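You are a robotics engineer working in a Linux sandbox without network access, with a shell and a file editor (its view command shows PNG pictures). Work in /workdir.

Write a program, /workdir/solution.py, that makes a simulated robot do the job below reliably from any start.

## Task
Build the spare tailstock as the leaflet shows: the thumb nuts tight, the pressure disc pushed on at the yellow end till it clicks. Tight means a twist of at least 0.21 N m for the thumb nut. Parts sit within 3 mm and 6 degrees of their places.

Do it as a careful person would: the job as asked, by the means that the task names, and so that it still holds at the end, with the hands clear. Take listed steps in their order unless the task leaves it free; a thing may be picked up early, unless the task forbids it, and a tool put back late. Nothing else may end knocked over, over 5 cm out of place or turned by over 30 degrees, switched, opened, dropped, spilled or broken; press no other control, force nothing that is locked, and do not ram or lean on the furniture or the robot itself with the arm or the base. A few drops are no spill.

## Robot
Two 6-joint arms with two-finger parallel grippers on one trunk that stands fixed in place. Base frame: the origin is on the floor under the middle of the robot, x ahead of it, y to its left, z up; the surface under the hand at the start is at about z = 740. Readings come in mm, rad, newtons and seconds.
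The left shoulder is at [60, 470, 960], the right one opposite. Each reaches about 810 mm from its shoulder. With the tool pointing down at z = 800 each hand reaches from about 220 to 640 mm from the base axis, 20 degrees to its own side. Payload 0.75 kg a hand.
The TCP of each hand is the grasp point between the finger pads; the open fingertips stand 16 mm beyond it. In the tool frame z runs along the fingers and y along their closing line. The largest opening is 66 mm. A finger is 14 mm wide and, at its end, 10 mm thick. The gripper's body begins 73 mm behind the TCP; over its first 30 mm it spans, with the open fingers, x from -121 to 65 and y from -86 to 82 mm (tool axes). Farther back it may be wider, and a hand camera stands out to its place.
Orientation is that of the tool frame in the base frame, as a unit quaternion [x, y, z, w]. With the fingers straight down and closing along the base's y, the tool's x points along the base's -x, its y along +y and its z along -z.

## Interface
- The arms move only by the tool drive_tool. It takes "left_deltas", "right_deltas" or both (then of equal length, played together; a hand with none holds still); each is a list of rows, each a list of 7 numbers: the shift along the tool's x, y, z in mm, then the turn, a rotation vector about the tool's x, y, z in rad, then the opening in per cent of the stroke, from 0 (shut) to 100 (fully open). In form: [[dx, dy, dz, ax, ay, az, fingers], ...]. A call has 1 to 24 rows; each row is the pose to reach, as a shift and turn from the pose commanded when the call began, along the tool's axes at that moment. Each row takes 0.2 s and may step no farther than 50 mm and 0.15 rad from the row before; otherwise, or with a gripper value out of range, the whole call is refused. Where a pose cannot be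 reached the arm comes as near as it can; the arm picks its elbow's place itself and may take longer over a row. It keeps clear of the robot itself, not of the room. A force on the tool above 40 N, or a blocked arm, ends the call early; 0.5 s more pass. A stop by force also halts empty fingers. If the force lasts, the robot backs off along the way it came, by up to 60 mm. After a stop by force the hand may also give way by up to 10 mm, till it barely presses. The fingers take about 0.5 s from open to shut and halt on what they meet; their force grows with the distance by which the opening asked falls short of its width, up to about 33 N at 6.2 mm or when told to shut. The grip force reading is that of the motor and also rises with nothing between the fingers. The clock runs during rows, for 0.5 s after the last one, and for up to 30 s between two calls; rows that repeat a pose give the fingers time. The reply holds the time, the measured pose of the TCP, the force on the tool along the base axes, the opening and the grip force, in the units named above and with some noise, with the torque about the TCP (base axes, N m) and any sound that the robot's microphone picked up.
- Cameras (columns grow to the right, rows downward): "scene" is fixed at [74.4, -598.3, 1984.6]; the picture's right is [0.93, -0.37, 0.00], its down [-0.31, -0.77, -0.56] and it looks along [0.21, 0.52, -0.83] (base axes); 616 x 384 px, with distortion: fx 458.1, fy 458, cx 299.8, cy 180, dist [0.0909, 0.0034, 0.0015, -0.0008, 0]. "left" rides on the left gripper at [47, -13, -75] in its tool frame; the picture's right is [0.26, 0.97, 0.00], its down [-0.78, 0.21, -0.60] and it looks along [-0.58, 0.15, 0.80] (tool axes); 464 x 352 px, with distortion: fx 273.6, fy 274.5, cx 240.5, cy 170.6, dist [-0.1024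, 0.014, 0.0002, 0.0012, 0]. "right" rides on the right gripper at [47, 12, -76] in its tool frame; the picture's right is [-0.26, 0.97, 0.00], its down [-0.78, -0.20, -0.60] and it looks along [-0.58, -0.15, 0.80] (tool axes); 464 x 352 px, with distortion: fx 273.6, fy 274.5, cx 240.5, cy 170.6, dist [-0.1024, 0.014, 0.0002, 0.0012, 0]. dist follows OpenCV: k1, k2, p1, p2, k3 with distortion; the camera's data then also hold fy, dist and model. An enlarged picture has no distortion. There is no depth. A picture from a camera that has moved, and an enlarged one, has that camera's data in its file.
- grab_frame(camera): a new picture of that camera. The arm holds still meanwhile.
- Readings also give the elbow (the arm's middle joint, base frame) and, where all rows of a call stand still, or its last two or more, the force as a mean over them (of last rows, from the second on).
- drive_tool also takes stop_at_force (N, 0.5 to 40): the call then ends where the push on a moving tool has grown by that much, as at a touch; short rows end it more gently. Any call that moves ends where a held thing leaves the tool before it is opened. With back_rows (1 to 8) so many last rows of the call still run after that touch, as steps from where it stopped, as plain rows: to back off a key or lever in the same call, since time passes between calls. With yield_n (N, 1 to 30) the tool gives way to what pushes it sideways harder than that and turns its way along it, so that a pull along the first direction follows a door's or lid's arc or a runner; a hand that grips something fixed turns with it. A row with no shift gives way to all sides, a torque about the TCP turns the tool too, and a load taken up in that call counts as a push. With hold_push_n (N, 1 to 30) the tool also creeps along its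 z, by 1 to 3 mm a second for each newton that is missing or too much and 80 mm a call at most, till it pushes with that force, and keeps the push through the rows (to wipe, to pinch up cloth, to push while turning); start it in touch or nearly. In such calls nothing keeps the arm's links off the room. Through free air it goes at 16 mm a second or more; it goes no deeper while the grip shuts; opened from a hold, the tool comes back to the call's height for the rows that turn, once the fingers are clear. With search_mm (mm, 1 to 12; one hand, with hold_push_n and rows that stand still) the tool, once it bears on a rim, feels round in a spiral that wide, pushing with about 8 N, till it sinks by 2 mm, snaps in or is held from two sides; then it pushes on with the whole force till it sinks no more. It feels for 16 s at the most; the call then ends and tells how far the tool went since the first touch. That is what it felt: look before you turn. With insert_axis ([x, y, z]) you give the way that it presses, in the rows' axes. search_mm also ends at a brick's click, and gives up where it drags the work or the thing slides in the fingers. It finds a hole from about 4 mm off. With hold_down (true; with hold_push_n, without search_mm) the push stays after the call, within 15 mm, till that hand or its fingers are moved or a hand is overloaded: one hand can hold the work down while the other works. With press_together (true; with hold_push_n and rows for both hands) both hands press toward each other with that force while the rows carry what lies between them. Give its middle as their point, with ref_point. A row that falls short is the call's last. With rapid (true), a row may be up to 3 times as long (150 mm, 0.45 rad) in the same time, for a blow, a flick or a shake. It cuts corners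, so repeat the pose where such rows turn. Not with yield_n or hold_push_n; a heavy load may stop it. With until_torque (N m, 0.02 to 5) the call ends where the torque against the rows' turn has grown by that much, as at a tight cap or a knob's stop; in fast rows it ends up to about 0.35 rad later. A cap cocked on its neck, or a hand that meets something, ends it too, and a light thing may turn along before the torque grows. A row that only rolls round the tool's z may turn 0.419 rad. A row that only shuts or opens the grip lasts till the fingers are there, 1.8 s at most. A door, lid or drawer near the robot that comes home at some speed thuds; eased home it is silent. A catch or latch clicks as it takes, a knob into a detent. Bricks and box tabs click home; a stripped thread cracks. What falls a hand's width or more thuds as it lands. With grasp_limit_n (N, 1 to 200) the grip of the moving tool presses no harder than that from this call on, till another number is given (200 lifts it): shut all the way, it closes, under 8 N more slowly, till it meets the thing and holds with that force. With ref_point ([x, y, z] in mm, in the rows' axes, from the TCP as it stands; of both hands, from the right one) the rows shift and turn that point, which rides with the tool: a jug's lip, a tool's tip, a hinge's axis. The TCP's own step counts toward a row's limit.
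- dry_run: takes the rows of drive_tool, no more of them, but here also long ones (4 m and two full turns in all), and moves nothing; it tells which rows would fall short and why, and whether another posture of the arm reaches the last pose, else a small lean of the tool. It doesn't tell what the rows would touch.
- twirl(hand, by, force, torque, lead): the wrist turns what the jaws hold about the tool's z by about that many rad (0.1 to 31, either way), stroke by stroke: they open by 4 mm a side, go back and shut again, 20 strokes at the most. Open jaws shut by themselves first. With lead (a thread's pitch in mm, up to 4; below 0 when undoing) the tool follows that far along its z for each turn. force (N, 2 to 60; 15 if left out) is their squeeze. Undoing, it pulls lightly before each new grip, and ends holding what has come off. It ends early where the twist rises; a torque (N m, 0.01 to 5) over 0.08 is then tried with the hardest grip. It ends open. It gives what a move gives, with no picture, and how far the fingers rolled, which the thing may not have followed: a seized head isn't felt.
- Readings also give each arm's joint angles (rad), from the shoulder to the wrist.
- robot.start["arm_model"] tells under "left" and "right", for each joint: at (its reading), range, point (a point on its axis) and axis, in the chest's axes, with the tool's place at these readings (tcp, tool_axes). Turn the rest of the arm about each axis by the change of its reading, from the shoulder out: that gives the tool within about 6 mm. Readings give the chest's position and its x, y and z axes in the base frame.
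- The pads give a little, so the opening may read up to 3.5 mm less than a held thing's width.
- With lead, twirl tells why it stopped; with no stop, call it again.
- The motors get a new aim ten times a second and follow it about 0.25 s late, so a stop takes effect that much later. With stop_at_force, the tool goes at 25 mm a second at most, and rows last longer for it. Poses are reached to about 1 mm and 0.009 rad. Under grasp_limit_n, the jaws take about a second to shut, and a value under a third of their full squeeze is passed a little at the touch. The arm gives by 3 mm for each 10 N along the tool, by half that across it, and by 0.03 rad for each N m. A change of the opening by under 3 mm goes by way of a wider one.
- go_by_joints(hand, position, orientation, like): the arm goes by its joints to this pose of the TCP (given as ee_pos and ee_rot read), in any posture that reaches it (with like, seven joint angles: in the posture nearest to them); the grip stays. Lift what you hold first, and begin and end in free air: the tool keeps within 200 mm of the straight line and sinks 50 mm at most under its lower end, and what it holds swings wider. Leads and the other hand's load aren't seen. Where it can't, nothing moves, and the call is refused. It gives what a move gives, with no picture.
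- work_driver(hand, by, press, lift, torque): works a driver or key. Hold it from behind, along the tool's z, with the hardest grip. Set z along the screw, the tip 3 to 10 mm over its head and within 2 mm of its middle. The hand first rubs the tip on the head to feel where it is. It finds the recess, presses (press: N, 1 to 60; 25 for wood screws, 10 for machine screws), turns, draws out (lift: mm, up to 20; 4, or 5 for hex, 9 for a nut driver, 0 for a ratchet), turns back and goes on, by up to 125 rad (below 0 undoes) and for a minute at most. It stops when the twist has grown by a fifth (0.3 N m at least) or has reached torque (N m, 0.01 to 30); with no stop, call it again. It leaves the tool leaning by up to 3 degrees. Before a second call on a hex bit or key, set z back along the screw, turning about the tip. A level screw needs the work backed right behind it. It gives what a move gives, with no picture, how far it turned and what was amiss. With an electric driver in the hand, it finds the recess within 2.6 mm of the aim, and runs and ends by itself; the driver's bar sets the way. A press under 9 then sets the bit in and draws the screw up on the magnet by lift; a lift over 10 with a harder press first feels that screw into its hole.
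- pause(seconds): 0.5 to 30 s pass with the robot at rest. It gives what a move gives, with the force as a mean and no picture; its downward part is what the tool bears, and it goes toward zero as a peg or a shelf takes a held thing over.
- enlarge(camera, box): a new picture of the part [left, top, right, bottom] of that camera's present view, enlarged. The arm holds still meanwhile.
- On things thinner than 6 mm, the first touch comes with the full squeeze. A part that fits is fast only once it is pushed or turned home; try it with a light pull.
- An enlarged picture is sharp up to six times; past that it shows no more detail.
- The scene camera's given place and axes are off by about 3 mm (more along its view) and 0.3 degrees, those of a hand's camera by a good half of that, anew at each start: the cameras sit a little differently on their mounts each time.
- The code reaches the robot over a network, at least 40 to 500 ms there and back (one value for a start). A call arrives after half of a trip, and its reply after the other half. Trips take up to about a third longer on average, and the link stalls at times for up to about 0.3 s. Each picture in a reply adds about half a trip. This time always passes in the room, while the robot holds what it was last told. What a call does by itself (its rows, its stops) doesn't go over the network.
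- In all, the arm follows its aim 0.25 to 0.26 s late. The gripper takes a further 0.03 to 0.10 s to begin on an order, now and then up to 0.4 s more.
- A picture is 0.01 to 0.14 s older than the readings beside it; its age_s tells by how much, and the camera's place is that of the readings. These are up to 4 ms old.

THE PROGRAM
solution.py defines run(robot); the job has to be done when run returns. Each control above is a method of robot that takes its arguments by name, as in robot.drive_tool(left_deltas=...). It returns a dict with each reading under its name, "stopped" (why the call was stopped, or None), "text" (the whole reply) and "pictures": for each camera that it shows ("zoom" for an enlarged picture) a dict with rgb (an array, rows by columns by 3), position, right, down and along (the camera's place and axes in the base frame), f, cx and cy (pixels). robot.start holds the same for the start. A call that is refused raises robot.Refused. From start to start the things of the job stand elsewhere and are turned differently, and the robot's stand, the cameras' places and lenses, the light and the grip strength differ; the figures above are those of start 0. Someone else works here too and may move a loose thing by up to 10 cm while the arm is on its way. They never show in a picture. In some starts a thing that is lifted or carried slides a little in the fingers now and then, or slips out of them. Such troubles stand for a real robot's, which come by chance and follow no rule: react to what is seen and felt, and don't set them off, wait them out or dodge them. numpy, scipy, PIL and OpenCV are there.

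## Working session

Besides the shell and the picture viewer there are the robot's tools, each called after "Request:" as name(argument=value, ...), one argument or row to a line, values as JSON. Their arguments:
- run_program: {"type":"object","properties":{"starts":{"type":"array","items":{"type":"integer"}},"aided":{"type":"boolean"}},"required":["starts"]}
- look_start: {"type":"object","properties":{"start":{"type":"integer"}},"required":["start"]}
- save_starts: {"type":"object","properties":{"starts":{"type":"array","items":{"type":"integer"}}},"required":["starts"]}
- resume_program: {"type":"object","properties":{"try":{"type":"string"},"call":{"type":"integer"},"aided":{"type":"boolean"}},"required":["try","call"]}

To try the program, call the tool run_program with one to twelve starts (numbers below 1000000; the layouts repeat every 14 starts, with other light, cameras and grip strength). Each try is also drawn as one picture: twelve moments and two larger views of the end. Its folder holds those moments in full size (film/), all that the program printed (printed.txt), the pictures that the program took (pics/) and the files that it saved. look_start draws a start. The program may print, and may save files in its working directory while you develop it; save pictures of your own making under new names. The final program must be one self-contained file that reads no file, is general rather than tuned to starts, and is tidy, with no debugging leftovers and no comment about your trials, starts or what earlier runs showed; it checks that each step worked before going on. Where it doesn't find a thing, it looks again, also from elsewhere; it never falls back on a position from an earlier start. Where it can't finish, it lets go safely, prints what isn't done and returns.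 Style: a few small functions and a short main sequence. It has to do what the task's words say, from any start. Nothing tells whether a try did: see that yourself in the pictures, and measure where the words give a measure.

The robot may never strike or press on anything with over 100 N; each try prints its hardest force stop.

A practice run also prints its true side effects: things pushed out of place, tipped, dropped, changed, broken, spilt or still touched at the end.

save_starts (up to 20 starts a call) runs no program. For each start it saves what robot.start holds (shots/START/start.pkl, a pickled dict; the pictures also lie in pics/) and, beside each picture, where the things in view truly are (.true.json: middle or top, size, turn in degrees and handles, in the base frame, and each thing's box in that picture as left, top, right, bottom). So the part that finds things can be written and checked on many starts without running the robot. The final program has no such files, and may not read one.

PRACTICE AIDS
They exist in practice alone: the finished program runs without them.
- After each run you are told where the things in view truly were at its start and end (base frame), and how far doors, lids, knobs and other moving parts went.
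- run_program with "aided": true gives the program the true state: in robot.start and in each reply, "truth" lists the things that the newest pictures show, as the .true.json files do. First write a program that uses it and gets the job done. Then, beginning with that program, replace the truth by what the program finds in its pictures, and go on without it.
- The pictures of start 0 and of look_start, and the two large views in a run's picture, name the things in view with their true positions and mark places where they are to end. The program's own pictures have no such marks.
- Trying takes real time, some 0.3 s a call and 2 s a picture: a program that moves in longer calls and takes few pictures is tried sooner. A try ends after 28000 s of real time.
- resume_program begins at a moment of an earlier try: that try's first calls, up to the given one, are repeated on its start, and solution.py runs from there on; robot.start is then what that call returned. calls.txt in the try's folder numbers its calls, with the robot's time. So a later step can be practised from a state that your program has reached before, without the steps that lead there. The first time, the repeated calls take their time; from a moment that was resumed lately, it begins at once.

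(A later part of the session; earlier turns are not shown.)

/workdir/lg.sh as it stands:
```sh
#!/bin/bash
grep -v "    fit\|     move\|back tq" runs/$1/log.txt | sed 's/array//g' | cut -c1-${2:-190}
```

```bash
cd /workdir; cat src/f_find.py src/g_plan.py
```

```text
# ------------------------------------------------------------------ finding things

NEAR, FAR = (180, -590), (730, 680)
LEAFLET = Solid(painted(UNSURE, box((215, 520), (-340, 340), (0, 1))))


def from_above(pictures, camera, low, high):
    """The pictures of one camera, joined into a view straight down with one pixel to a millimetre of bench."""
    frame = frame_of(pictures[0])
    x, y, z = frame[:3, 3]
    joined = dict(position=[x, y, z], right=-Y, down=-X, along=-Z, f=z - TABLE, cx=high[1] - y, cy=high[0] - x)
    aim, size = inv(frame) @ frame_of(joined), (int(high[1] - low[1]), int(high[0] - low[0]))
    total, weight = np.zeros((size[1], size[0], 3), np.float32) + 0.001 * camera.colour, 0.001
    for picture in pictures:
        warp = lens_of(joined) @ aim[:3, :3].T @ np.linalg.inv(lens_of(picture))
        inner = np.pad(np.ones(np.subtract(picture['rgb'].shape[:2], 4), np.uint8), 2)
        share = cv2.warpPerspective(cv2.distanceTransform(inner, cv2.DIST_L1, 3), warp, size)[..., None] ** 2
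        rgb = np.float32(picture['rgb'] / exposure(picture['rgb'], camera.colour))
        total, weight = total + share * cv2.warpPerspective(rgb, warp, size, flags=cv2.INTER_CUBIC), weight + share
    return View(dict(joined, rgb=total / weight), camera, aim)


def silhouette(canvas, solid, pixels):
    """Paint a solid, given the pixels of its vertices, on the canvas."""
    for piece in np.split(pixels, solid.splits):
        if abs(piece).max() < 8000:
            cv2.fillConvexPoly(canvas, cv2.convexHull(np.int32(piece * 8)), 1, shift=3)
    return canvas


def best_match(view, kind, placed, small, shrink):
    """How well the kind's silhouette suits a shrunken map of evidence, and the pose nearby where it suits best."""
    pixels = (view.pixels(apply(placed, kind.vertices)).clip(-300, 1500) + 0.5) / shrink - 0.5
    corner, reach = np.int32(pixels.min(0)) - 2, int((0.4 * kind.radius + 6) / shrink)
    size = np.int32(pixels.max(0)) + 4 - corner
    mask = silhouette(np.zeros(size[::-1], np.float32), kind, pixels - corner)
    around = cv2.warpAffine(small, np.c_[np.eye(2), reach - corner], (size + 2 * reach).tolist())
    _, score, _, at = cv2.minMaxLoc(cv2.matchTemplate(around, mask, cv2.TM_CCOEFF))
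    return score / mask.var() / mask.size, shifted(placed, shrink * np.array([reach - at[1], reach - at[0], 0]))


def settled(fixtures, kind, placed):
    """The same pose, at the height of the bench or of the fixture that it is over."""
    middle, lift = apply(placed, kind.centre), 0
    for fixture, back in fixtures:
        if kind not in FIXTURES and (abs(apply(back, middle)[:2]) < fixture.vertices.max(0)[:2]).all():
            lift = PLATE_TOP if fixture is PLATE else 18 if kind is SPINDLE else 9
    return shifted(placed, Z * (TABLE + lift - kind.bottom(placed)))


def guesses(view, kind, evidence, fixtures, wanted):
    """For the likeliest blobs of evidence, the poses at which the kind's silhouette suits them, with their scores."""
    smooth = cv2.blur(cv2.blur(evidence, (kind.girth,) * 2), (int(kind.radius),) * 2)
    smooth -= cv2.blur(evidence, (int(4 * kind.radius),) * 2)
    shrink = 1 + kind.girth // 14 + (kind.radius > 50)
    small = cv2.resize(evidence, None, None, 1 / shrink, 1 / shrink, cv2.INTER_AREA)
    for (fixture, back), turn in product(fixtures, (0, HALF)):
        if fixture is STAND and kind in ON_STAND:
            yield 0.45, inv(back) @ turned(Z, turn) @ pose(ON_STAND[kind], ON_SIDE)
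    for _ in range(2 * wanted + 2):
        _, strength, _, seed = cv2.minMaxLoc(smooth)
        if strength < 0.06:
            return
        cv2.circle(smooth, seed, int(1.2 * kind.radius), 0, -1)
        found = []
        for lie, span in kind.lies:
            spot = on_level(view.frame, view.lens, [seed], apply(lie, kind.centre)[2])[0] * [1, 1, 0]
            headings = np.arange(0, max(span - 1e-3, 1e-3), HALF / (6 + 2 * int(kind.radius / 12)))
            tries = [best_match(view, kind, settled(fixtures, kind, pose(spot, Z * heading) @ lie), small, shrink)
                     for heading in headings]
            found += [(score, settled(fixtures, kind, placed)) for i, (score, placed) in enumerate(tries)
                      if score >= max(tries[i - 1][0], tries[(i + 1) % len(tries)][0])]
        best = max(score for score, _ in found)
        yield from [(score, placed) for score, placed in found if score > max(0.2, best * (0.5 if kind is NUT else 0.75))]


def evidence_for(bench, view, kind):
    """How much each pixel looks like the kind, leaving out the floor and the things already known.

    What is seen far behind the plate counts less, as the leaflet's drawings there look like parts.
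    """
    steel = np.max([ramp(view.cool, 0.08, 0.16), ramp(view.light, 0.15, 0.3), 0.5 * ramp(view.light, -0.1, -0.4)], 0)
    evidence = np.max([steel if paint == STEEL else view.tints[..., paint] for paint in kind.colours], 0)
    if STEEL in kind.colours:
        edge = view.pixels(np.array([bench.front - 25 * (view.camera is not bench.camera), 0, TABLE]))
        evidence[max(int(edge[1]), 0):] = 0
    known, behind = np.zeros((2, *evidence.shape), np.float32)
    for solid, placed in bench.solids():
        if solid not in FIXTURES or set(solid.colours) & set(kind.colours):
            silhouette(known, solid, view.pixels(apply(placed, solid.vertices)))
        if solid is PLATE:
            silhouette(behind, LEAFLET, view.pixels(LEAFLET.vertices + placed[:3, 3]))
    return evidence * (1 - cv2.dilate(known, np.ones((5, 5)))) * (1 - 0.65 * behind)


def find(bench, top, kind, view=None, hints=()):
    """Look for the missing things of a kind in a view from above; a finer view of the same moment may judge."""
    missing = bench.missing(kind)
    view, others, ranked, found = view or top, bench.solids(), [], []
    fixtures = [(thing.kind, inv(thing.pose)) for thing in bench.known(*FIXTURES)]
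    ideas = [*hints, *guesses(top, kind, evidence_for(bench, top, kind), fixtures, len(missing))] if missing else []
    for score, placed in ideas:
        trial = fit(view, missing[0].put(placed, flat(5, 0.15, 0.5)), others, enough=2)
        missing[0].local, middle = None, apply(trial.pose, kind.centre)
        doubt = sum(norm(spot - middle) < 30 for spot in bench.decoys) / 6 + (middle[0] < bench.front - 20)
        ranked.append((trial.share + score / 2 - doubt, trial.pose))
    for merit, placed in sorted(ranked, key=lambda entry: -entry[0]):
        apart = [norm((thing.centre - apply(placed, kind.centre))[:2]) for thing in bench.known(kind)]
        if missing and merit > (0.68 if kind in FIXTURES else 0.8) and min(apart, default=99) > 25:
            resting = settled(fixtures, kind, placed)
            found.append(missing.pop(0).put(resting if placed[2, 3] < resting[2, 3] + 6 else placed, flat(7, 0.03, 0.3)))
            if view is not top:
                found[-1].loosen(flat(20, 0.2, 0))
                bench.fit(view, found[-1], enough=0, search=False)
    return found


def front_edge(top):
    """The x at which the bench ends toward the robot, or drops out of sight."""
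    floor = np.median(top.light[-120:], 1) < -0.2
    return NEAR[0] + 120 - int(np.r_[floor, True].argmax())


def survey(bench):
    """With the arms aside, look for all missing things with the fixed camera."""
    for arm in bench.arms:
        arm.park()
    tiles = [box((x - 145, x + 145), (y - 170, y + 170), [TABLE]) for x in (325, 585) for y in (-420, -110, 200, 510)]
    top = from_above([bench.camera.picture(tile) for tile in tiles], bench.camera, NEAR, FAR)
    bench.front = front_edge(top)
    for kind in KINDS:
        find(bench, top, kind)


# ------------------------------------------------------------------ choosing grips

NEVER, RELAY, BRINK = 1e3, 2.0, 75


@lru_cache
def grips(kind):
    """The ways to hold a kind: the tool's poses in its frame, with widths and costs."""
    found = []
    for (point, depth, closing, width, cost), pitch in product(kind.holds, np.arange(0, FULL, HALF / 36)):
        T = pose(point) @ turned(np.cross(closing, Y), HALF / 2) @ turned(Y, pitch) @ pose(-depth * Z)
        if hand(width + 3, True).clearance(apply(inv(T), kind.cloud)).min() > 0.5:
            found.append(SimpleNamespace(pose=T, pad=depth * Z, width=width, cost=cost))
    return found


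def askew(arm, tools, grip):
    """Tool poses, rolled a little about the pads where they are out of reach, and by how much.

    A part that is gripped so turns with the pads as they close.
    """
    outward = np.sum(unit(tools[:, :3, 3] - arm.shoulder) * tools[:, :3, 1], 1)
    excess = np.maximum(solve(arm.shoulder, tools)[1] - FULL_REACH + 12, 0)
    rolls = np.clip(-excess * outward / (WRIST * outward ** 2 + 5), -0.22, 0.22)
    turns = np.tile(np.eye(4), (len(rolls), 1, 1))
    turns[:, :3, :3] = Rotation.from_rotvec(rolls[:, None] * X).as_matrix()
    return tools @ (pose(grip.pad) @ turns @ pose(-grip.pad)), abs(rolls)


def strain(arm, tools, width=STROKE, mass=0):
    """How awkward each of these tool poses is for the arm, going by its joints, the bench and the leaflet."""
    costs, fair = np.full(tools.shape[:-2], NEVER), tools[..., 2, 2] < -0.35
    tools = tools[fair]
    q, reach = solve(arm.shoulder, tools)
    beyond = np.c_[LIMITS[0] - q + arm.error, q - arm.error - LIMITS[1], abs(q[:, 3]) - 1.9].max(1)
    x, height = (tools[:, row, :3] @ hand(width, True).corners.T + tools[:, row, 3:] for row in (0, 2))
    height -= TABLE
    behind = (x - 0.35 * height).max(1) - np.maximum(590, tools[:, 0, 3] + 20)
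    cost = 3 * (1 + tools[:, 2, 2]) + (np.maximum(reach - 550, 0) / 45) ** 2 + np.maximum(behind, 0) / 20
    cost += 2 * np.maximum(beyond + 0.2, 0) + 0.1 * np.maximum(20 - height[:, hand(width, True).corners[:, 2] < -30].min(1), 0)
    cost += (np.maximum(burden(q, mass) - EASY_BURDEN + 30, 0) / 45) ** 2
    costs[fair] = np.where((reach > FULL_REACH - 2) | (beyond > 0) | (height.min(1) < 1.5), NEVER, cost)
    return costs


def gap(cloud, tool, width):
    """The least distance from the hand at this pose to other things, less a margin round the palm."""
    near = apply(inv(tool), cloud)
    spans = np.where(near[:, 2:] < -48, [145, 105, 220], [45, 45 + width / 2, 48])
    near = np.vstack([near[(abs(near) < spans).all(1)], 99 * Z])
    return (hand(width, True).clearance(near) - 8 * ramp(near[:, 2], -25, -65)).min()


def backed(tool, distance):
    """A tool pose, drawn back between upward and along the fingers, so that they pass a part between them."""
    return tool @ pose(distance * unit(unit(tool[2, :3] * [1, 0, 1]) - Z))


def relay_poses(cloud, kind, front):
    """Poses in which a part can be set down for a while, at roomy places that suit both arms."""
    free = np.ones((800, 1400), np.uint8)
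    free[tuple((cloud[:, :2] + [0, 700]).clip(0, [799, 1399]).astype(int).T)] = 0
    room = cv2.distanceTransform(cv2.erode(free, np.ones((9, 9))), cv2.DIST_L2, 3)
    room[:front + 15] = 0
    spots = box(np.arange(260, 561, 10), np.arange(-330, 331, 10), [0])
    for lie, span in kind.rests:
        for heading in np.arange(0, span + 0.01, HALF / 6):
            footprint = apply(turned(Z, heading) @ lie, kind.cloud[::len(kind.cloud) // 80]) + 700 * Y
            least = room[tuple(np.int32(spots[:, None] + footprint)[..., :2].T)].min(0)
            merit = np.minimum(least, 36) - (abs(spots[:, 1]) + spots[:, 0]) / 8 - NEVER * (least < 8)
            merit += np.minimum(spots[:, 0] - front, BRINK) / 3
            for _ in range(5 if span else 8):
                if merit.max() > -NEVER / 2:
                    yield pose(spots[merit.argmax()], Z * heading) @ lie
                    merit[norm(spots - spots[merit.argmax()]) < 80] = -NEVER


def cheapest_route(costs, crowding):
    """The cheapest legs from station 0 to station 1; costs go by station, holder and symmetry.

    The crowding, which is slow to work out, is added only to the entries that are about to be used.
    """
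    checked = costs >= NEVER

    def choose(ends):
        while True:
            holder = costs[ends].min(2).sum(0).argmin()
            entries = [(end, holder, costs[end, holder].argmin()) for end in ends]
            if all(checked[entry] for entry in entries):
                return holder
            for entry in entries:
                costs[entry] += 0 if checked[entry] else crowding(*entry)
                checked[entry] = True

    while True:
        best, before = costs.min(2), checked.sum()
        total, ahead = dijkstra([(row + best).min(1) + RELAY for row in best], indices=1, return_predecessors=True)
        legs, here = [], 0
        while here != 1:
            legs.append((here, ahead[here], choose([here, ahead[here]])))
            here = ahead[here]
        if total[0] > NEVER or checked.sum() == before:
            return total[0], legs


def plan(bench, thing, seat, relays, odd_grips):
    """The first leg of the easiest way to bring a part to its seat, directly or by setting it down in between."""
    kind, cloud = thing.kind, bench.cloud(but=thing)
    spare = relay_poses(cloud, kind, bench.front) if relays else []
    stations = np.array([thing.pose, bench.plate.pose @ seat.pose, *spare])
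    poses, tree = stations[:, None] @ kind.symmetries, KDTree(cloud)
    holders = [(arm, grip) for arm, grip in product(bench.arms, grips(kind)) if odd_grips or grip.cost < 3]
    entry = pose(seat.way * (seat.entries[0] + 5)) @ poses[1]

    def effort(arm, grip, tools):
        return strain(arm, tools, grip.width + 10, MASS[kind]) + grip.cost / 2

    costs = np.stack([effort(arm, grip, poses @ grip.pose) for arm, grip in holders], 1)
    costs[2:] += np.maximum(bench.front + BRINK - stations[2:, 0, 3], 0)[:, None, None] / 30
    picks = [askew(arm, poses[0] @ grip.pose, grip) for arm, grip in holders]
    for h, ((arm, grip), (tools, rolls)) in enumerate(zip(holders, picks)):
        costs[0, h] = effort(arm, grip, tools) + 13 * rolls
        costs[0, h] += 0.6 if arm.parked else 0.15 * norm((tools - arm.pose)[:, :3, :3], (1, 2))
        costs[0, h] += sum(3 * (norm((tools - T)[:, :3] / [1, 1, 1, 50], (1, 2)) < 0.8) for T in bench.mishaps)
        costs[1, h] = np.maximum(costs[1, h], effort(arm, grip, entry @ grip.pose))
        costs[1, h] += (np.maximum(solve(arm.shoulder, entry @ grip.pose)[1] - 570, 0) / 15) ** 2
        if kind is NUT:
            costs[1, h] += 120 * (1 + (entry @ grip.pose)[:, 2, 2]) + 0.1 * abs(arm.joints(entry @ grip.pose)[:, 5] + 2)

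    def crowding(station, holder, symmetry):
        grip = holders[holder][1]
        tool = poses[station, symmetry] @ grip.pose if station else picks[holder][0][symmetry]
        width = min(grip.width + (6 if station else 10), STROKE)
        near = cloud[tree.query_ball_point(apply(tool, -95 * Z), 150)]
        room = min(gap(near, backed(tool, out), width) for out in (0, 20, 40, 60))
        return NEVER if room < -2 else (max(8 - room, 0) / 6) ** 3

    total, legs = cheapest_route(costs, crowding)
    _, stop, holder = legs[0]
    start, end = costs[0, holder].argmin(), costs[stop, holder].argmin()
    return SimpleNamespace(cost=total, thing=thing, arm=holders[holder][0], grip=holders[holder][1], legs=len(legs),
                           pick=inv(thing.pose) @ picks[holder][0][start], start=kind.symmetries[start],
                           end=kind.symmetries[end] @ inv(kind.symmetries[start]),
                           origin=thing.pose, relay=stations[stop] if stop != 1 else None)


def best_move(bench, seat):
    """The easiest next move toward filling a seat; detours and odd grips are thought of only where they may pay."""
    for relays, odd_grips, good in ((False, False, 2 * RELAY + 1.7), (True, False, 14), (True, True, np.inf)):
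        moves = [plan(bench, thing, seat, relays, odd_grips) for thing in bench.lying(seat.kind)]
        move = min(moves, key=lambda move: move.cost)
        if move.cost < good:
            return move


def heave(bench, arm):
    """A path of the joints that spares the shoulder: the elbow lifts the load and the wrist swings it inward."""
    cloud, kind, local = bench.cloud(but=arm.held), arm.held.kind, inv(arm.pose) @ arm.held.pose
    waist, lean, bend, roll, _, spin = arm.q
    ends = RANDOM.uniform([waist - 0.3, lean, KINK + 0.18, -0.8, 1, roll + spin - 0.9],
                          [waist + 0.3, lean, max(bend - 0.2, KINK + 0.2), 0.8, 2.1, roll + spin + 0.9], (3000, 6))
    costs = np.maximum(burden(ends, arm.mass), EASY_BURDEN) / 15 + norm(ends - arm.q)
    shares = np.linspace(0, 1, 21)[1:, None] ** [2, 1, 0.8, 2, 2, 2]

    def roomy(q):
        tool = link_frames(arm.shoulder, q + arm.error)[-1]
        near = apply(inv(tool @ local), cloud[norm(cloud - tool[:3, 3]) < kind.radius + 50])
        return (min(kind.bottom(tool @ local) - TABLE, kind.clearance(np.vstack([near, 999 * Z])).min()) > 10
                and gap(cloud, tool, round(arm.width)) > 6)

    paths = [arm.q + (end - arm.q) * shares for end in ends.clip(*LIMITS)[costs.argsort()[:900]]]
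    return next((path for path in paths if all(map(roomy, path[:3:-2]))), paths[0][:6])
```

```bash
cd /workdir; cat src/h_job.py; cat dev_tail.py
```

```text
# ------------------------------------------------------------------ looking with the hands

MIDDLE = np.array([420, 50, TABLE])


def look(arm, thing=None):
    """A new view from the arm's camera, narrowed to a thing if one is given."""
    points = apply(thing.pose, thing.kind.corners + 8 * unit(thing.kind.corners - thing.kind.centre)) if thing else None
    arm.view = View(arm.camera.picture(points), arm.camera)
    return arm.view


def viewpoint(arm, target, heading=0.0, distance=170):
    """The easiest tool pose with this heading from which the hand's camera has a good view of the target."""
    x, y, _ = target - arm.shoulder
    tools = np.array([arm.raised(pose(target, Z * np.arctan2(y, x)) @ turned(Y, -lean) @ turned(Z, heading) @ DOWN
                                 @ pose((60, -15 * arm.sign, -distance))) for lean in np.arange(0, 1, 0.1)])
    return tools[strain(arm, tools).argmin()]


def calibrate(bench, arm):
    """Learn the errors of the arm's joints and camera from a few looks at its fingers and at the plate."""
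    good = 0
    for heading in (0, 0.9, -0.9, 0.4, -0.4, 0):
        arm.travel(viewpoint(arm, bench.plate.centre, heading))
        view = look(arm)
        bench.fit(view, arm)
        good += bench.fit(view, bench.plate).share > 0.45
        if good == 3:
            return
    raise Trouble(f"the {arm.side} hand's camera does not find the plate")


def inspect(bench, arm, thing):
    """Find a part anew from close by: it may have been moved, or lie otherwise than it seemed from afar."""
    picture, middle, hints = arm.camera.picture(), thing.centre[:2], []
    for other in bench.lying(thing.kind):
        if norm(other.centre[:2] - middle) < 42:
            hints.append((0.6, other.pose))
            other.local = None
    view = View(picture, arm.camera)
    found = find(bench, from_above([picture], arm.camera, middle - 160, middle + 160), thing.kind, view, hints)
    for other in bench.known():
        if other not in found and not other.parent and norm(other.centre[:2] - middle) < 70 + other.kind.radius:
            bench.fit(view, other)
    return found


def search(bench, kinds, near):
    """Look for missing things with the hands' cameras, from a place outward, and last with the fixed camera."""
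    spots = box((330, 540), range(-440, 551, 198), [TABLE])
    for spot in [near, *sorted(spots, key=lambda spot: norm(spot - near))]:
        if not bench.missing(*kinds):
            return
        arm = bench.nearer_arm(spot)
        arm.opening = 100
        arm.travel(viewpoint(arm, spot, distance=250))
        picture = arm.camera.picture()
        view, top = View(picture, arm.camera), from_above([picture], arm.camera, spot[:2] - 190, spot[:2] + 190)
        for thing in bench.known():
            if not thing.parent and norm(thing.centre - spot) < 150 + thing.kind.radius:
                bench.fit(view, thing)
        for kind in kinds:
            find(bench, top, kind, view)
    if bench.missing(*kinds):
        survey(bench)


# ------------------------------------------------------------------ picking up

def approach(bench, seat):
    """Bring a hand over the handiest part for a seat, and make sure how that part lies."""
    seen, last, spot, bench.decoys = [], np.eye(4), bench.plate.centre, []
    for _ in range(20):
        if not bench.lying(seat.kind):
            search(bench, [seat.kind], spot)
            seen = []
        if not bench.lying(seat.kind):
            break
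        move = best_move(bench, seat)
        arm, spot, hover = move.arm, move.thing.centre, backed(move.thing.pose @ move.pick, 58)
        hover = shifted(hover, min(0.4 * seat.kind.radius, 25) * hover[:3, 0] * [1, 1, 0])
        off = twist(inv(last) @ hover)
        if move.cost > NEVER and move.thing in seen:
            bench.decoys.append(spot)
            move.thing.local = None
            continue
        if move.cost > NEVER:
            arm = bench.nearer_arm(spot)
            hover = viewpoint(arm, spot)
        elif move.thing in seen and not arm.parked and norm(off[:3]) < 25 and norm(off[3:]) < 0.4:
            return move
        arm.opening = min(100 * (move.grip.width + 22) / STROKE, 100)
        arm.travel(hover)
        seen, last = inspect(bench, arm, move.thing), hover
        if not seen:
            bench.decoys.append(spot)
            search(bench, [seat.kind], spot)
    raise Trouble('found no part for it that can be picked up')


def grasp(bench, move):
    """Close the fingers on the part; tells whether they hold it."""
    arm, thing, grip = move.arm, move.thing, move.grip
    arm.opening = min(100 * (grip.width + 11) / STROKE, 100)
    arm.line(backed(thing.pose @ move.pick, 24))
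    if not bench.measure(look(arm, thing), thing, flat(0.8, 0.015)):
        bench.measure(arm.view, thing, loose(0.6, 0.03))
        return False
    move.origin, tool = thing.pose, thing.pose @ move.pick
    arm.settle(backed(tool, 14), unit((tool - backed(tool, 14))[:3, 3]), 1.8)
    if norm(arm.centre - backed(tool, 14)[:3, 3]) > 7:
        return False
    arm.line(tool, step=6, learn=False)
    arm.grip(0)
    if not -4.5 < arm.width - grip.width < 2.5:
        release(arm, grip.width)
        return False
    off = twist(pose(-grip.pad) @ inv(arm.pose) @ thing.pose @ move.start @ grip.pose @ pose(grip.pad))
    local = pose(grip.pad) @ untwist(off * [1, 0, 1, 0, 1, 0]) @ pose(-grip.pad) @ inv(grip.pose) @ inv(move.start)
    arm.held = thing.put(local, [0.5, 0.25, 0.5, 0.008, 0.01, 0.008], arm)
    return True


def lift(bench, arm):
    if burden(arm.q, arm.mass) > EASY_BURDEN + 30:
        arm.follow(heave(bench, arm), learn=False)
    else:
        arm.line(shifted(arm.pose, 30 * Z), step=8)


def release(arm, width):
    """Open the fingers and draw back."""
    arm.held = None
    arm.grip(width + 8)
    arm.line(backed(arm.pose, 45), step=12)


def still_held(bench, arm):
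    """Measure in the last view how the part sits in the hand, since it may slide."""
    return bench.measure(arm.view, arm.held, np.array([1, 0.03, 1, 0.001, 0.03, 0.001]))


# ------------------------------------------------------------------ putting in place

TWIST = 0.33


def seat_pose(bench, seat):
    """Where a part belongs, given how the parts that it has to suit sit on the plate."""
    errors = [seat_error(bench, below, below.thing) for below in seat.on]
    x, y, _, _, _, yaw = np.mean(errors, 0) * [0.6, 0.9, 0, 0, 0, 0.9] if errors else np.zeros(6)
    place = seat.pose[:3, 3]
    return bench.plate.pose @ pose(place + [x, y, 0], Z * yaw * (len(errors) == 1)) @ pose(-place) @ seat.pose


def seat_error(bench, seat, thing):
    """How far a part is shifted and turned from its seat, in the plate's axes."""
    T = inv(bench.plate.pose) @ thing.pose @ thing.kind.symmetries
    nearest = T[np.sum(T[:, :3, :3] * seat.pose[:3, :3], (1, 2)).argmax()]
    return np.r_[(nearest - seat.pose)[:3, 3], twist(nearest @ inv(seat.pose))[3:]]


def in_seat(bench, seat, thing, within):
    error = seat_error(bench, seat, thing)
    return error[:3] @ seat.way < within and norm(np.cross(error[:3], seat.way)) < seat.play


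def sight(bench, arm, seat):
    """Look from the hand and measure the plate, the parts that a seat depends on and the hand's load."""
    found = bench.measure(look(arm), bench.plate, np.full(6, 0.0007), arm)
    for below in seat.on:
        bench.fit(arm.view, below.thing)
    return (not arm.held or still_held(bench, arm)) and found


def mount(bench, move, seat):
    """Carry the held part to its seat and slide it on; tells whether it got there."""
    arm, thing, way = move.arm, move.thing, bench.plate.pose[:3, :3] @ seat.way

    def tool(out):
        return shifted(seat_pose(bench, seat) @ move.end, way * out) @ inv(thing.pose) @ arm.pose

    def short():
        return (thing.pose - seat_pose(bench, seat))[:3, 3] @ way

    def passes(entry):
        for radius in (0, *seat.sweeps):
            if radius:
                arm.sweep(tool(entry - 6), way, radius)
            arm.line(tool(entry - 6), step=4 if entry > 3 else 7, learn=False)
            if short() < max(entry - 2.5, seat.home):
                return True
        return False

    arm.clicked = False
    for attempt in range(3):
        if attempt == 0 or arm.adrift:
            arm.travel(arm.raised(tool(0) @ pose(-170 * Z)))
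            sight(bench, arm, seat)
            arm.line(tool(seat.entries[0] + 35))
        arm.line(tool(seat.entries[0] + 14 + 6 * attempt), step=6)
        if sight(bench, arm, seat) or attempt == 2:
            arm.settle(tool(seat.entries[0] + 4), -way, 1.0)
            if all(map(passes, (*seat.entries, seat.home))):
                sight(bench, arm, seat)
                if in_seat(bench, seat, thing, seat.home):
                    return True
            for _ in range(3):
                if arm.line(shifted(arm.pose, way * (seat.entries[0] + 10 - short())), step=6, learn=False):
                    break
    return False


def set_down(bench, move, place):
    """Stand the held part on the bench, for another grip or the other hand."""
    arm, thing = move.arm, move.thing

    def tool(out):
        return shifted(place, Z * out) @ inv(thing.pose) @ arm.pose

    arm.travel(tool(20))
    look(arm, thing)
    still_held(bench, arm)
    arm.line(tool(8), step=6)
    arm.line(tool(-2), step=3, learn=False)
    thing.put(shifted(place, (thing.pose - place)[:3, 3] * [1, 1, 0]), flat(2, 0.03))
    release(arm, move.grip.width)


def let_sit(bench, arm):
    """From now on the part in the hand belongs to the tailstock."""
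    arm.held.put(inv(bench.plate.pose) @ arm.held.pose, loose(0.5, 0.01), bench.plate)
    arm.held = None


def leave(bench, move, seat):
    """Let go of a mounted part; tells whether it sits in its place."""
    let_sit(bench, move.arm)
    release(move.arm, move.grip.width)
    sight(bench, move.arm, seat)
    return bench.measure(move.arm.view, move.thing, loose(0.5, 0.01)) and in_seat(bench, seat, move.thing, 2.5)


def wind(arm):
    """Roll on in short steps, as far as the wrist goes; tells whether the twist rose to that of a tight nut."""
    for _ in range(30):
        if arm.q[5] > 2.5 or not arm.roll(0.2, 0.11) or arm.width < 22:
            break
        if arm.torque > TWIST:
            arm.roll(max(TWIST + 0.1 - arm.torque, 0), 0.11)
            return True
    return False


def tighten(bench, move, seat):
    """Turn a nut down its stud, stroke by stroke and slowly at the end; tells whether it took the twist."""
    arm, nut, tight = move.arm, move.thing, False
    back = arm.pose @ turned(Z, -2.4 - arm.q[5])
    let_sit(bench, arm)
    for _ in range(16):
        height = seat_error(bench, seat, nut)[2]
        if height > 2.2:
            arm.roll(2.6 - arm.q[5], 0.4, until_torque=TWIST)
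        tight = wind(arm) and height < 4
        if tight or arm.width < 22:
            break
        arm.grip(move.grip.width + 8)
        if arm.adrift:
            arm.regain_command()
        arm.roll(-2.4 - arm.q[5], 0.4)
        sight(bench, arm, seat)
        bench.measure(arm.view, nut, np.array([0.1, 0.1, 1.5, 0.001, 0.001, 0]))
        tool = shifted(back, apply(nut.pose, 23.5 * Z) - apply(back, 8 * Z))
        arm.line(shifted(tool, 7 * Z))
        arm.settle(tool, -Z, 1.5)
        arm.grip(0)
    release(arm, move.grip.width)
    return tight


def press(bench, move, seat):
    """Push the disc along the spindle till it clicks, with a new grip if it jams; tells whether it clicked."""
    arm, way = move.arm, bench.plate.pose[:3, :3] @ seat.way
    move.pick = move.start @ move.grip.pose
    for attempt in range(4):
        if attempt and not grasp(bench, move):
            continue
        home = shifted(arm.pose, way * ((seat_pose(bench, seat) - move.thing.pose)[:3, 3] @ way))
        for depth in (3, 6, 9, 12, 15):
            if arm.clicked or not arm.line(shifted(home, -depth * way), step=2, learn=False):
                break
        leave(bench, move, seat)
        if arm.clicked or not in_seat(bench, seat, move.thing, seat.entries[0]):
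            break
        arm.regain_command()
    return arm.clicked


def fill(bench, seat):
    """Bring a part to a seat and make it fast."""
    fasten = tighten if seat in NUTS else press if seat is END else leave
    for _ in range(12):
        move = approach(bench, seat)
        try:
            if not grasp(bench, move):
                bench.mishaps.append(move.origin @ move.pick)
                continue
            lift(bench, move.arm)
            if move.relay is not None:
                set_down(bench, move, move.relay @ move.end)
            elif not mount(bench, move, seat):
                set_down(bench, move, move.origin)
            elif fasten(bench, move, seat):
                seat.thing = move.thing
                return
            else:
                move.thing.put(move.thing.pose, loose(2, 0.03))
        except Slipped:
            move.arm.held = move.thing.local = move.thing.parent = None
            search(bench, [seat.kind], move.arm.centre * [1, 1, 0] + TABLE * Z)
        except bench.robot.Refused:
            if move.arm.held:
                set_down(bench, move, move.origin)
    raise Trouble('it does not go into its place')


def prepare(bench):
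    survey(bench)
    search(bench, [PLATE], MIDDLE)
    if bench.missing(PLATE):
        raise Trouble('the plate was not found')
    for arm in bench.arms[::-1]:
        calibrate(bench, arm)
    search(bench, KINDS, MIDDLE)


def run(robot):
    bench = Bench(robot)
    try:
        prepare(bench)
        for seat in SEATS:
            fill(bench, seat)
    except (Trouble, robot.Refused) as trouble:
        print(f'Stopped: {trouble}. Not done:', ', '.join(seat.name for seat in SEATS if not seat.thing))
    for arm in bench.arms:
        if not arm.parked:
            arm.park()


# ================================================================== DEVELOPMENT ONLY
import pickle as _pickle, io as _io, zlib as _zlib, base64 as _b64, time as _time, os as _os, traceback as _tb
np.set_printoptions(precision=2, suppress=True, linewidth=200)
DEV = SimpleNamespace(calls=0, clock=0, bench=None, pic=0, truth=None, t0=_time.time(), view=None)
_print = print


def print(*a):
    line = f'[{DEV.calls} {DEV.clock:.0f}s] ' + ' '.join(str(x) for x in a)
    with open('log.txt', 'a') as f:
        f.write(line + '\n')
    if 'Not done' in line or 'real time' in line:
        _print(line)


class Spy:
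    def __init__(self, robot):
        self.robot, self.start, self.Refused = robot, robot.start, robot.Refused

    def __getattr__(self, name):
        def call(**kw):
            try:
                r = getattr(self.robot, name)(**kw)
            except self.Refused as e:
                print('REFUSED', name, str(e)[:300])
                raise
            DEV.calls += 1
            DEV.clock = r.get('clock', DEV.clock)
            if r.get('truth'):
                DEV.truth = r['truth']
            if r.get('stopped'):
                print('STOPPED', name, r['stopped'])
            extra = [l for l in r.get('text', '').split('\n') if l and not l.startswith(('stops so far', 'stopped', 'left_', 'right_', 'clock', 'chest', 'left joints allow', 'right joints allow'))]
            if extra and name != 'enlarge':
                print('TEXT', name, extra)
            if 'left_joint angles' in r:
                DEV.last = {k: v for k, v in r.items() if k not in ('pictures', 'truth')}
            return r
        return call


def _ids():
    d = {id(k): ('kind', i) for i, k in enumerate(KINDS)}
    return d


def dump_state(bench):
    ids = _ids()

    class P(_pickle.Pickler):
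        def persistent_id(self, o):
            if o is bench.robot:
                return ('robot', 0)
            if id(o) in ids:
                return ids[id(o)]
            if isinstance(o, (Bench, Body, Arm, Belief)):
                pass
            if isinstance(o, type) and o.__name__ in ('Bench', 'Body', 'Arm', 'Belief', 'Camera'):
                return ('class', o.__name__)
            if isinstance(o, View):
                return ('none', 0)
            if isinstance(o, np.ndarray) and o.ndim == 3 and o.dtype == np.uint8:
                return ('none', 0)
    f = _io.BytesIO()
    P(f).dump((bench, [s.thing for s in SEATS], DEV.calls))
    return _zlib.compress(f.getvalue(), 1)


def load_state(data, robot):
    class U(_pickle.Unpickler):
        def persistent_load(self, p):
            return {'robot': lambda: robot, 'kind': lambda: KINDS[p[1]], 'class': lambda: globals()[p[1]], 'none': lambda: None}[p[0]]()
    bench, things, DEV.calls = U(_io.BytesIO(_zlib.decompress(data))).load()
    for s, t in zip(SEATS, things):
        s.thing = t
    return bench


def save(name, data):
    with open(name, 'wb') as f:
        f.write(data)


def overlay(view, solids, scale=1.5):
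    im = cv2.resize(np.uint8(view.rgb.clip(0, 255)), None, fx=scale, fy=scale, interpolation=cv2.INTER_CUBIC)
    for i, (s, T) in enumerate(solids):
        if s in (UPPER_ARM, FOREARM):
            continue
        try:
            e = view.edges(s, T, solids[:i] + solids[i + 1:], T[:3, 3], step=4)
        except Exception:
            continue
        for p in e.pixel:
            u, v = ((p + .5) * scale).astype(int)
            im[v:v + 2, u:u + 2] = (255, 0, 0)
    return im


def flush_overlay():
    if DEV.view is not None:
        view, n = DEV.view
        DEV.view = None
        cv2.imwrite(f'o{n:04d}.jpg', overlay(view, DEV.bench.solids())[..., ::-1])


_bench_fit, _picture, _send, _fill, _take, _survey, _inspect = Bench.fit, Camera.picture, Arm.play, fill, grasp, survey, inspect


def _fit(self, view, body, **options):
    before = body.pose
    seen = inv(view.frame) @ before
    r = _bench_fit(self, view, body, **options)
    now = inv(view.frame) @ body.pose
    name = body.side if isinstance(body, Arm) else body.kind.name
    print(f'    fit {name}{"*" if body is not None and any(a.held is body for a in self.arms) else ""} {r.share:.2f}/{r.seen:.0f} moved',
          view.frame[:3, :3] @ (now - seen)[:3, 3], round(np.degrees(norm(twist(now @ inv(seen))[3:])), 1))
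    DEV.view = (view, DEV.calls)
    return r


def _pic(self, points=None):
    flush_overlay()
    p = _picture(self, points)
    if self.name != 'scene':
        save(f's{DEV.calls:04d}.state', dump_state(DEV.bench))
        save(f'p{DEV.calls:04d}.pkl', _pickle.dumps((self.name, {k: v for k, v in p.items()}, DEV.truth)))
    return p


def _snd(self, commands, **options):
    flush_overlay()
    q0 = self.pose
    try:
        return _send(self, commands, **options)
    except Slipped:
        print('SLIPPED', self.held.kind.name, 'from', q0[:3, 3].round(), 'at', self.centre.round(), 'w', self.width, 'rows', len(commands))
        self.robot.pause(seconds=2)
        r = self.robot.grab_frame(camera=self.side)
        cv2.imwrite(f'slip{DEV.calls}.png', r['pictures'][self.side]['rgb'][..., ::-1])
        print('  truth', [(t['name'], t['centre'], t['yaw'], t['tilt']) for t in r.get('truth') or [] if norm(np.subtract(t['centre'], self.centre)[:2]) < 130])
        raise


_regain = Arm.regain_command


def _reg(self):
    flush_overlay()
    _regain(self)


Arm.regain_command = _reg


def fill(bench, seat):
    if seat.thing:
        return
    save(f'c{DEV.calls:04d}.state', dump_state(bench))
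    DEV.seat = seat
    print('=====', SEATS.index(seat), seat.name, 'real', round(_time.time() - DEV.t0), 'errors', *[np.degrees(a.error).round(1) for a in bench.arms])
    if SEATS.index(seat) >= STOP_AT:
        raise Trouble('dev stop')
    return _fill(bench, seat)


def grasp(bench, move):
    T = move.thing.pose @ move.pick
    print('take', move.thing.kind.name, move.arm.side, 'at', move.thing.centre.round(), 'tool z', T[:3, 2], 'cost %.1f' % move.cost, 'legs', move.legs, 'w', move.grip.width, 'relay', None if move.relay is None else move.relay[:3, 3].round())
    r = _take(bench, move)
    print('  taken', r, 'width', move.arm.width, 'of', move.grip.width)
    return r


def survey(bench):
    _survey(bench)
    print('survey', ' '.join('%s%s%s' % (t.kind.name[:3], t.centre[:2].round().astype(int), {1: '', -1: 'F', 0: 'S'}[round(t.pose[2, 2])]) for t in bench.known() if not t.parent),
          'missing', [t.kind.name for t in bench.things if t.local is None])


def inspect(bench, arm, thing):
    was = thing.centre
    found = _inspect(bench, arm, thing)
    print('inspect', thing.kind.name, arm.side, was.round(), '->', [(t.centre.round(1), round(float(t.pose[2, 2]), 1)) for t in found])
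    return found


def tell(w, bench, move, seat):
    arm = move.arm
    print('  ' + w, seat_error(bench, seat, move.thing) * [1, 1, 1, 57, 57, 57], 'tool', (inv(bench.plate.pose) @ arm.pose)[:3, 3] - seat.pose[:3, 3], 'q6 %.2f' % arm.q[5], 'w', arm.width, 'F', arm.reply[arm.side + '_wrist_force'], arm.reply[arm.side + '_moment'])


_mount, _sweep, _heave = mount, Arm.sweep, heave


def mount(bench, move, seat):
    r = _mount(bench, move, seat)
    tell(f'mounted {r}', bench, move, seat)
    return r


def _told(f):
    def g(bench, move, seat):
        r = f(bench, move, seat)
        tell(f'SEATED {f.__name__} {r}', bench, move, seat)
        return r
    return g


leave, tighten, press = _told(leave), _told(tighten), _told(press)


def heave(bench, arm):
    path = _heave(bench, arm)
    print('  heave', round(burden(arm.q, arm.mass)), '->', round(burden(path[-1], arm.mass)), len(path))
    return path


def _swp(self, T, way, radius):
    print('  sweep', radius, 'short', ((self.pose - T)[:3, 3]).round(1))
    _sweep(self, T, way, radius)


Arm.sweep = _swp
_roll = Arm.roll


def _rol(self, angle, step, **options):
    q = self.q[5]
    r = _roll(self, angle, step, **options)
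    if angle > 0:
        nut = min(DEV.bench.known(NUT), key=lambda t: norm(t.centre - self.centre))
        p = inv(DEV.bench.plate.pose)
        print('    roll %.2f->%.2f' % (q, self.q[5]), step, r, 'nut z %.1f' % ((p @ nut.pose)[2, 3] - 72), 'tool', apply(p @ self.pose, 8 * Z) - apply(p @ nut.pose, 23.5 * Z), 'w', self.width, 'tq %.2f' % self.torque) if angle > 0.3 else DEV.steps.append('%.2f:%.2f(%.1f,%.1f)' % (self.q[5], self.torque, self.width, norm((apply(self.pose, 8 * Z) - apply(nut.pose, 23.5 * Z))[:2])))
    else:
        print('    back tq %.2f' % self.torque)
    return r


Arm.roll = _rol
_wind, _search = wind, search
DEV.steps, DEV.seat = [], None


def wind(arm):
    DEV.steps = []
    r = _wind(arm)
    if r and PROBE and DEV.seat is NUTS[3]:
        DEV.steps.append('PROBE')
        nut = min(DEV.bench.known(NUT), key=lambda t: norm(t.centre - arm.centre))
        for _ in range(8):
            if arm.q[5] > 2.75 or not arm.roll(0.1, 0.11) or arm.torque > 0.75 or norm((apply(arm.pose, 8 * Z) - apply(nut.pose, 23.5 * Z))[:2]) > 3.5:
                break
    if DEV.steps:
        print('    wind', r, ' '.join(DEV.steps))
    return r


def search(bench, kinds, near):
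    before = bench.missing(*kinds)
    _search(bench, kinds, near)
    if before:
        print('search', near.round(), [(t.kind.name, None if t.local is None else (t.centre.round(), round(float(t.pose[2, 2]), 1))) for t in before])


PROBE = False
_follow = Arm.follow


def _fol(self, path, learn=True, **options):
    q0, p0, learnt, cmd0 = self.q.copy(), self.pose, self.learnt.copy(), self.command
    r = _follow(self, path, learn, **options)
    goal = link_frames(self.shoulder, path[-1] + self.error)[-1]
    print('      move', self.side[0], len(path), 'by', (goal - p0)[:3, 3].round(1), 'miss', (self.pose - goal)[:3, 3].round(1), 'dq', np.int32(1e3 * (path[-1] - q0)),
          'mq', (1e3 * (self.q - path[-1])).round().astype(int), 'shift', self.learnt[:3].round(1), 'F', self.reply[f'{self.side}_wrist_force'], 'R', int(solve(self.shoulder, goal)[1]))
    with open('moves.pkl', 'ab') as f:
        _pickle.dump(dict(call=DEV.calls, side=self.side, q0=q0, path=np.array(path), q=self.q.copy(), learnt=learnt, learn=learn, cmd0=cmd0, cmd=self.command, adrift=self.adrift,
                          held=self.held.kind.name if self.held else None, force=self.reply[f'{self.side}_wrist_force']), f)
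    return r


Arm.follow = _fol
Bench.fit, Camera.picture, Arm.play = _fit, _pic, _snd
_run, _prepare, _Bench = run, prepare, Bench.__init__


def _init(self, robot):
    DEV.bench = self
    if RESUME:
        old = load_state(_b64.b64decode(RESUME), robot)
        self.__dict__.update(old.__dict__)
        for arm in self.arms:
            arm.bench = self
    else:
        _Bench(self, robot)


def prepare(bench):
    if not RESUME:
        _prepare(bench)


def run(robot):
    Bench.__init__ = _init
    if RESUME:
        load_state(_b64.b64decode(RESUME), None)
    try:
        EXPERIMENT(Spy(robot)) if EXPERIMENT else _run(Spy(robot))
    except Exception:
        _print(_tb.format_exc())
    flush_overlay()
    try:
        r = robot.grab_frame(camera='scene')
        cv2.imwrite('end_scene.png', r['pictures']['scene']['rgb'][..., ::-1])
        if r.get('truth'):
            save('truth_end.pkl', _pickle.dumps(r['truth']))
        if DEV.bench.plate.local is None:
            return
        p = DEV.bench.camera.picture(apply(DEV.bench.plate.pose, box((-100, 100), (-130, 110), (0, 100))))
        cv2.imwrite('end.png', p['rgb'][..., ::-1])
    except Exception:
        _print(_tb.format_exc())
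    save(f'c{DEV.calls:04d}_end.state', dump_state(DEV.bench))
    print('real time', round(_time.time() - DEV.t0))


EXPERIMENT = None
```

```bash
cd /workdir; ./lg.sh 031_start210 170 | tail -60; ls runs/031_start210 | grep -v "^o\|^s0\|^p0\|^c0\|^s1\|^p1\|^c1"
```

```text
[523 1342s]     roll -2.40->2.59 0.4 True nut z 7.3 tool [-0.13 -0.09 -0.38] w 25.8 tq 0.08
[530 1355s]     roll -2.40->2.59 0.4 True nut z 6.2 tool [0.38 0.76 0.12] w 25.9 tq 0.03
[537 1369s]     roll -2.40->2.58 0.4 True nut z 4.9 tool [ 0.09  0.89 -1.17] w 25.9 tq 0.06
[544 1382s]     roll -2.40->2.59 0.4 True nut z 4.5 tool [0.53 0.61 0.32] w 26.1 tq 0.08
[551 1395s]     roll -2.40->2.58 0.4 True nut z 3.3 tool [-0.52  0.09 -0.88] w 25.9 tq 0.05
[582 1433s]     wind False -2.20:0.01(26.5,0.6) -2.01:0.13(26.5,0.3) -1.81:0.10(26.5,0.4) -1.60:-0.00(26.4,0.5) -1.41:0.04(26.4,0.5) -1.21:0.06(26.4,0.5) -1.01:0.07(26.4,
[611 1468s]     wind True -2.20:0.05(26.5,0.5) -2.01:0.04(26.5,0.1) -1.81:0.02(26.5,0.4) -1.60:0.06(26.5,0.5) -1.40:0.01(26.5,0.7) -1.21:0.10(26.5,0.3) -1.00:0.04(26.5,0.
[613 1472s]   SEATED tighten True [ 0.53  0.22  1.1   0.67 -0.77 -0.13] tool [-0.55  1.33 78.22] q6 2.02 w 35.0 F [7.6, -4.6, 1.0] [0.18, 0.3, 0.01]
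[613 1472s] ===== 10 a thumb nut real 1210 errors [-0.2 -0.  -0.1  0.1  0.2 -3.1] [-0.8  0.  -0.4  1.1  2.1  0. ]
[619 1504s] inspect nut right [ 306. -322.  754.] -> [(([ 305.6, -321.5,  753.5]), 1.0)]
[619 1504s] take nut right at [ 306. -321.  754.] tool z [-0.16  0.06 -0.98] cost 6.7 legs 2 w 27.2 relay [430. -20. 740.]
[626 1525s]   taken True width 26.4 of 27.2
[639 1562s] inspect nut left [431. -18. 754.] -> [(([430.1, -16.6, 753.5]), 1.0)]
[639 1562s] take nut left at [430. -17. 753.] tool z [ 0.09 -0.15 -0.98] cost 4.5 legs 1 w 27.2 relay None
[644 1574s]   taken True width 27.1 of 27.2
[654 1592s]   mounted True [-0.12  0.23  7.21 -0.03  0.36 -0.14] tool [-0.96 -0.58 36.7 ] q6 -1.35 w 27.1 F [4.9, -5.4, 7.4] [0.45, 0.23, 0.05]
[655 1596s]     roll -1.35->2.58 0.4 True nut z 7.2 tool [ 0.1  -0.58 -1.88] w 27.6 tq 0.18
[662 1609s]     roll -2.40->2.58 0.4 True nut z 7.8 tool [-0.93 -1.25  0.47] w 26.8 tq 0.04
[669 1622s]     roll -2.40->2.60 0.4 True nut z 6.0 tool [-0.1  -0.7  -0.61] w 27.0 tq 0.12
[676 1636s]     roll -2.40->2.58 0.4 True nut z 5.0 tool [ 0.05 -0.99  0.47] w 26.9 tq 0.17
[683 1649s]     roll -2.40->2.58 0.4 True nut z 4.2 tool [-0.2  -1.17  0.44] w 27.1 tq 0.07
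[690 1663s]     roll -2.40->2.58 0.4 True nut z 2.6 tool [-0.29 -1.31 -0.08] w 26.9 tq 0.12
[721 1700s]     wind False -2.21:0.13(27.4,1.3) -2.01:0.05(26.9,1.5) -1.80:-0.02(26.3,1.2) -1.60:0.01(26.0,1.9) -1.41:0.05(26.1,1.9) -1.22:0.25(25.9,1.8) -1.01:0.12(26.3,
[747 1732s]     wind True -2.21:0.07(27.1,0.7) -2.01:0.01(27.1,0.9) -1.81:0.01(26.6,1.0) -1.61:0.04(26.6,1.0) -1.41:0.09(26.1,1.0) -1.22:0.15(26.1,1.3) -1.02:0.17(26.6,1.
[749 1736s]   SEATED tighten True [-0.43  1.2  -0.05  0.43  0.63 -0.1 ] tool [-4.16 -0.47 77.46] q6 1.41 w 35.0 F [2.3, -1.5, -1.2] [-0.05, 0.01, 0.02]
[749 1736s] ===== 11 a thumb nut real 1490 errors [-0.1 -0.1 -0.   0.1  0.2 -3.1] [-0.7  0.1 -0.5  1.1  2.2  0. ]
[754 1764s] inspect nut right [491. -52. 753.] -> [(([491.3, -53.5, 753.5]), 1.0)]
[754 1764s] take nut right at [491. -54. 754.] tool z [ 0.12  0.23 -0.97] cost 6.8 legs 2 w 27.2 relay [430. -20. 740.]
[759 1779s]   taken True width 26.3 of 27.2
[761 1784s] STOPPED drive_tool stopped in row 10 (right hand): the held thing left the tool; the commanded pose is now the measured one
[761 1784s] SLIPPED nut from [494. -55. 802.] at [429. -22. 817.] w 0.0 rows 11
[763 1787s] TEXT grab_frame ['taken']
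[763 1787s]   truth []
[767 1792s] search [429. -22. 740.] [('nut', (([565.,  73., 761.]), 0.3))]
[771 1829s] inspect nut left [589. 253. 763.] -> []
[788 1868s] search [589. 253. 763.] [('nut', (([559., -86., 752.]), 0.3))]
[790 1895s] inspect nut right [559. -86. 752.] -> [(([559.2, -87.6, 752.4]), 0.3)]
[790 1895s] take nut right at [559. -88. 752.] tool z [ 0.4  -0.18 -0.9 ] cost 9.3 legs 2 w 27.2 relay [430. -20. 740.]
[795 1925s]   taken True width 27.0 of 27.2
[807 1966s] inspect nut left [432. -20. 754.] -> [(([430.2, -19.1, 753.5]), 1.0)]
[807 1966s] take nut left at [430. -19. 754.] tool z [ 0.07 -0.16 -0.98] cost 4.6 legs 1 w 27.2 relay None
[812 1984s]   taken True width 26.3 of 27.2
[823 2003s]   mounted True [ 0.01  0.25  7.42 -0.04 -0.19  0.1 ] tool [-1.66 -0.29 37.73] q6 -1.03 w 25.9 F [4.1, -5.5, 5.9] [0.33, 0.25, 0.02]
[824 2007s]     roll -1.03->2.58 0.4 True nut z 7.4 tool [ 0.05  0.21 -2.44] w 27.0 tq 0.15
[831 2021s]     roll -2.40->2.57 0.4 True nut z 6.7 tool [-0.45 -0.52  0.72] w 26.5 tq 0.11
[838 2034s]     roll -2.40->2.58 0.4 True nut z 5.5 tool [-0.05  0.34 -1.09] w 26.4 tq 0.08
[845 2048s]     roll -2.40->2.58 0.4 True nut z 4.9 tool [-1.31  0.19  2.72] w 26.2 tq 0.20
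[852 2061s]     roll -2.40->2.58 0.4 True nut z 3.8 tool [-0.92 -0.23  1.62] w 26.5 tq 0.11
[860 2077s]     roll -2.40->2.57 0.4 True nut z 2.5 tool [-0.92  0.22 -0.12] w 26.5 tq 0.12
[891 2114s]     wind False -2.21:0.05(27.4,0.2) -2.00:0.02(26.9,0.3) -1.81:0.07(27.0,0.5) -1.61:0.01(26.9,0.4) -1.41:0.06(26.5,0.4) -1.21:0.02(26.3,0.6) -1.01:0.14(26.4,0
[920 2150s]     wind True -2.20:0.05(27.2,0.7) -2.01:0.08(27.0,0.5) -1.81:0.07(26.9,0.4) -1.61:0.04(26.8,0.4) -1.42:0.07(26.6,0.5) -1.21:0.06(26.2,0.3) -1.01:0.15(25.9,0.
[922 2154s]   SEATED tighten True [ 0.36  0.25  0.36  0.18 -0.52 -0.02] tool [-4.39  0.4  78.74] q6 2.01 w 35.2 F [-5.8, 4.9, -3.0] [-0.23, -0.16, -0.04]
[922 2154s] ===== 12 a thumb nut real 1881 errors [-0.1 -0.1 -0.   0.1  0.2 -3.2] [-0.8  0.1 -0.7  1.1  2.3 -0. ]
[924 2186s] inspect nut left [565.  73. 761.] -> []
[985 2349s] survey pla[439 147] spi[579 195] nut[ 343 -121] dis[573  77]S missing ['nut']
[985 2349s] search [565.  73. 761.] [('nut', None)]
[1046 2520s] survey pla[439 147] spi[580 195] nut[ 343 -121] dis[573  77]S missing ['nut']
[1046 2520s] search [565.  73. 761.] [('nut', None)]
[1046 2520s] Stopped: found no part for it that can be picked up. Not done: a thumb nut, the pressure disc
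[1047 2520s] real time 2209
calls.txt
end.png
end_scene.png
film
film.png
log.txt
moves.pkl
pics
printed.txt
slip143.png
slip387.png
slip494.png
slip763.png
slip87.png
solution.py
```

```bash
cd /workdir; ./lg.sh 031_start224 200 | tail -60
```

```text
[13 14s] survey pla[445 149] spi[584 197] nut[ 352 -119] blo[506 374] blo[311 208] cap[611 -72] cap[ 489 -249] she[350 350] she[ 462 -187]F she[ 487 -108]F she[384 581] dis[578  80]S spi[587 241]S nut
[28 71s] ===== 0 a block real 91 errors [-0.1  0.2 -0.5  0.2  0.5 -2.7] [-0.8 -0.  -0.5  1.4  2.1  0.3]
[30 76s] inspect block left [506. 374. 761.] -> [(([502.4, 372.6, 761.1]), 1.0)]
[30 76s] take block left at [502. 373. 761.] tool z [ 0. -0. -1.] cost 2.1 legs 1 w 28 relay None
[35 86s]   taken True width 27.7 of 28
[37 90s] STOPPED drive_tool stopped in row 10 (left hand): the held thing left the tool; the commanded pose is now the measured one
[37 90s] TEXT drive_tool ['heard: thud']
[37 90s] SLIPPED block from [503. 374. 793.] at [508. 325. 901.] w 0.0 rows 25
[39 93s] TEXT grab_frame ['taken']
[39 93s]   truth []
[42 97s] search [508. 325. 740.] [('block', (([560., 382., 754.]), 0.0))]
[44 103s] inspect block left [311. 208. 761.] -> [(([304.9, 207.6, 760.9]), 1.0)]
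[44 103s] take block left at [305. 208. 761.] tool z [ 0.01 -0.09 -1.  ] cost 2.3 legs 1 w 28 relay None
[49 112s]   taken True width 27.7 of 28
[60 132s]   mounted True [-0.35  0.63 -0.12  0.15  0.1  -0.45] tool [ 1.86  0.64 21.16] q6 2.48 w 27.7 F [4.9, -6.4, 1.9] [0.1, 0.17, 0.06]
[63 136s]   SEATED leave True [-0.28  0.62 -0.44  0.07  0.23 -0.6 ] tool [ 6.89  0.4  65.67] q6 2.48 w 35.7 F [-1.8, 0.6, -0.9] [-0.07, -0.18, -0.02]
[63 136s] ===== 1 a block real 151 errors [-0.1 -0.  -0.1  0.1  0.3 -3. ] [-0.9 -0.  -0.6  1.7  2.1 -0.3]
[66 146s] inspect block left [558. 381. 754.] -> [(([557.8, 382. , 754. ]), -0.0)]
[68 150s] search [558. 382. 754.] [('block', (([557., 382., 754.]), 0.0))]
[70 154s] inspect block left [557. 382. 754.] -> [(([558.2, 382. , 754. ]), -0.0)]
[72 159s] search [558. 382. 754.] [('block', (([557., 382., 754.]), 0.0))]
[74 163s] inspect block left [557. 382. 754.] -> [(([558.3, 382.2, 754. ]), -0.0)]
[112 228s] survey pla[441 149] spi[582 197] nut[ 346 -119] cap[607 -73] cap[ 483 -250] she[346 349] she[ 455 -188]F she[ 482 -108]F she[380 581] dis[574  79]S spi[583 241]S nut[ 309 -320] nut[492 -50]
[112 228s] search [558. 382. 754.] [('block', None)]
[112 228s] Stopped: found no part for it that can be picked up. Not done: a block, a lower shell, a lower shell, the spindle, an upper shell, an upper shell, a cap, a cap, a thumb nut, a thumb nut, a 
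[113 228s] real time 250
```

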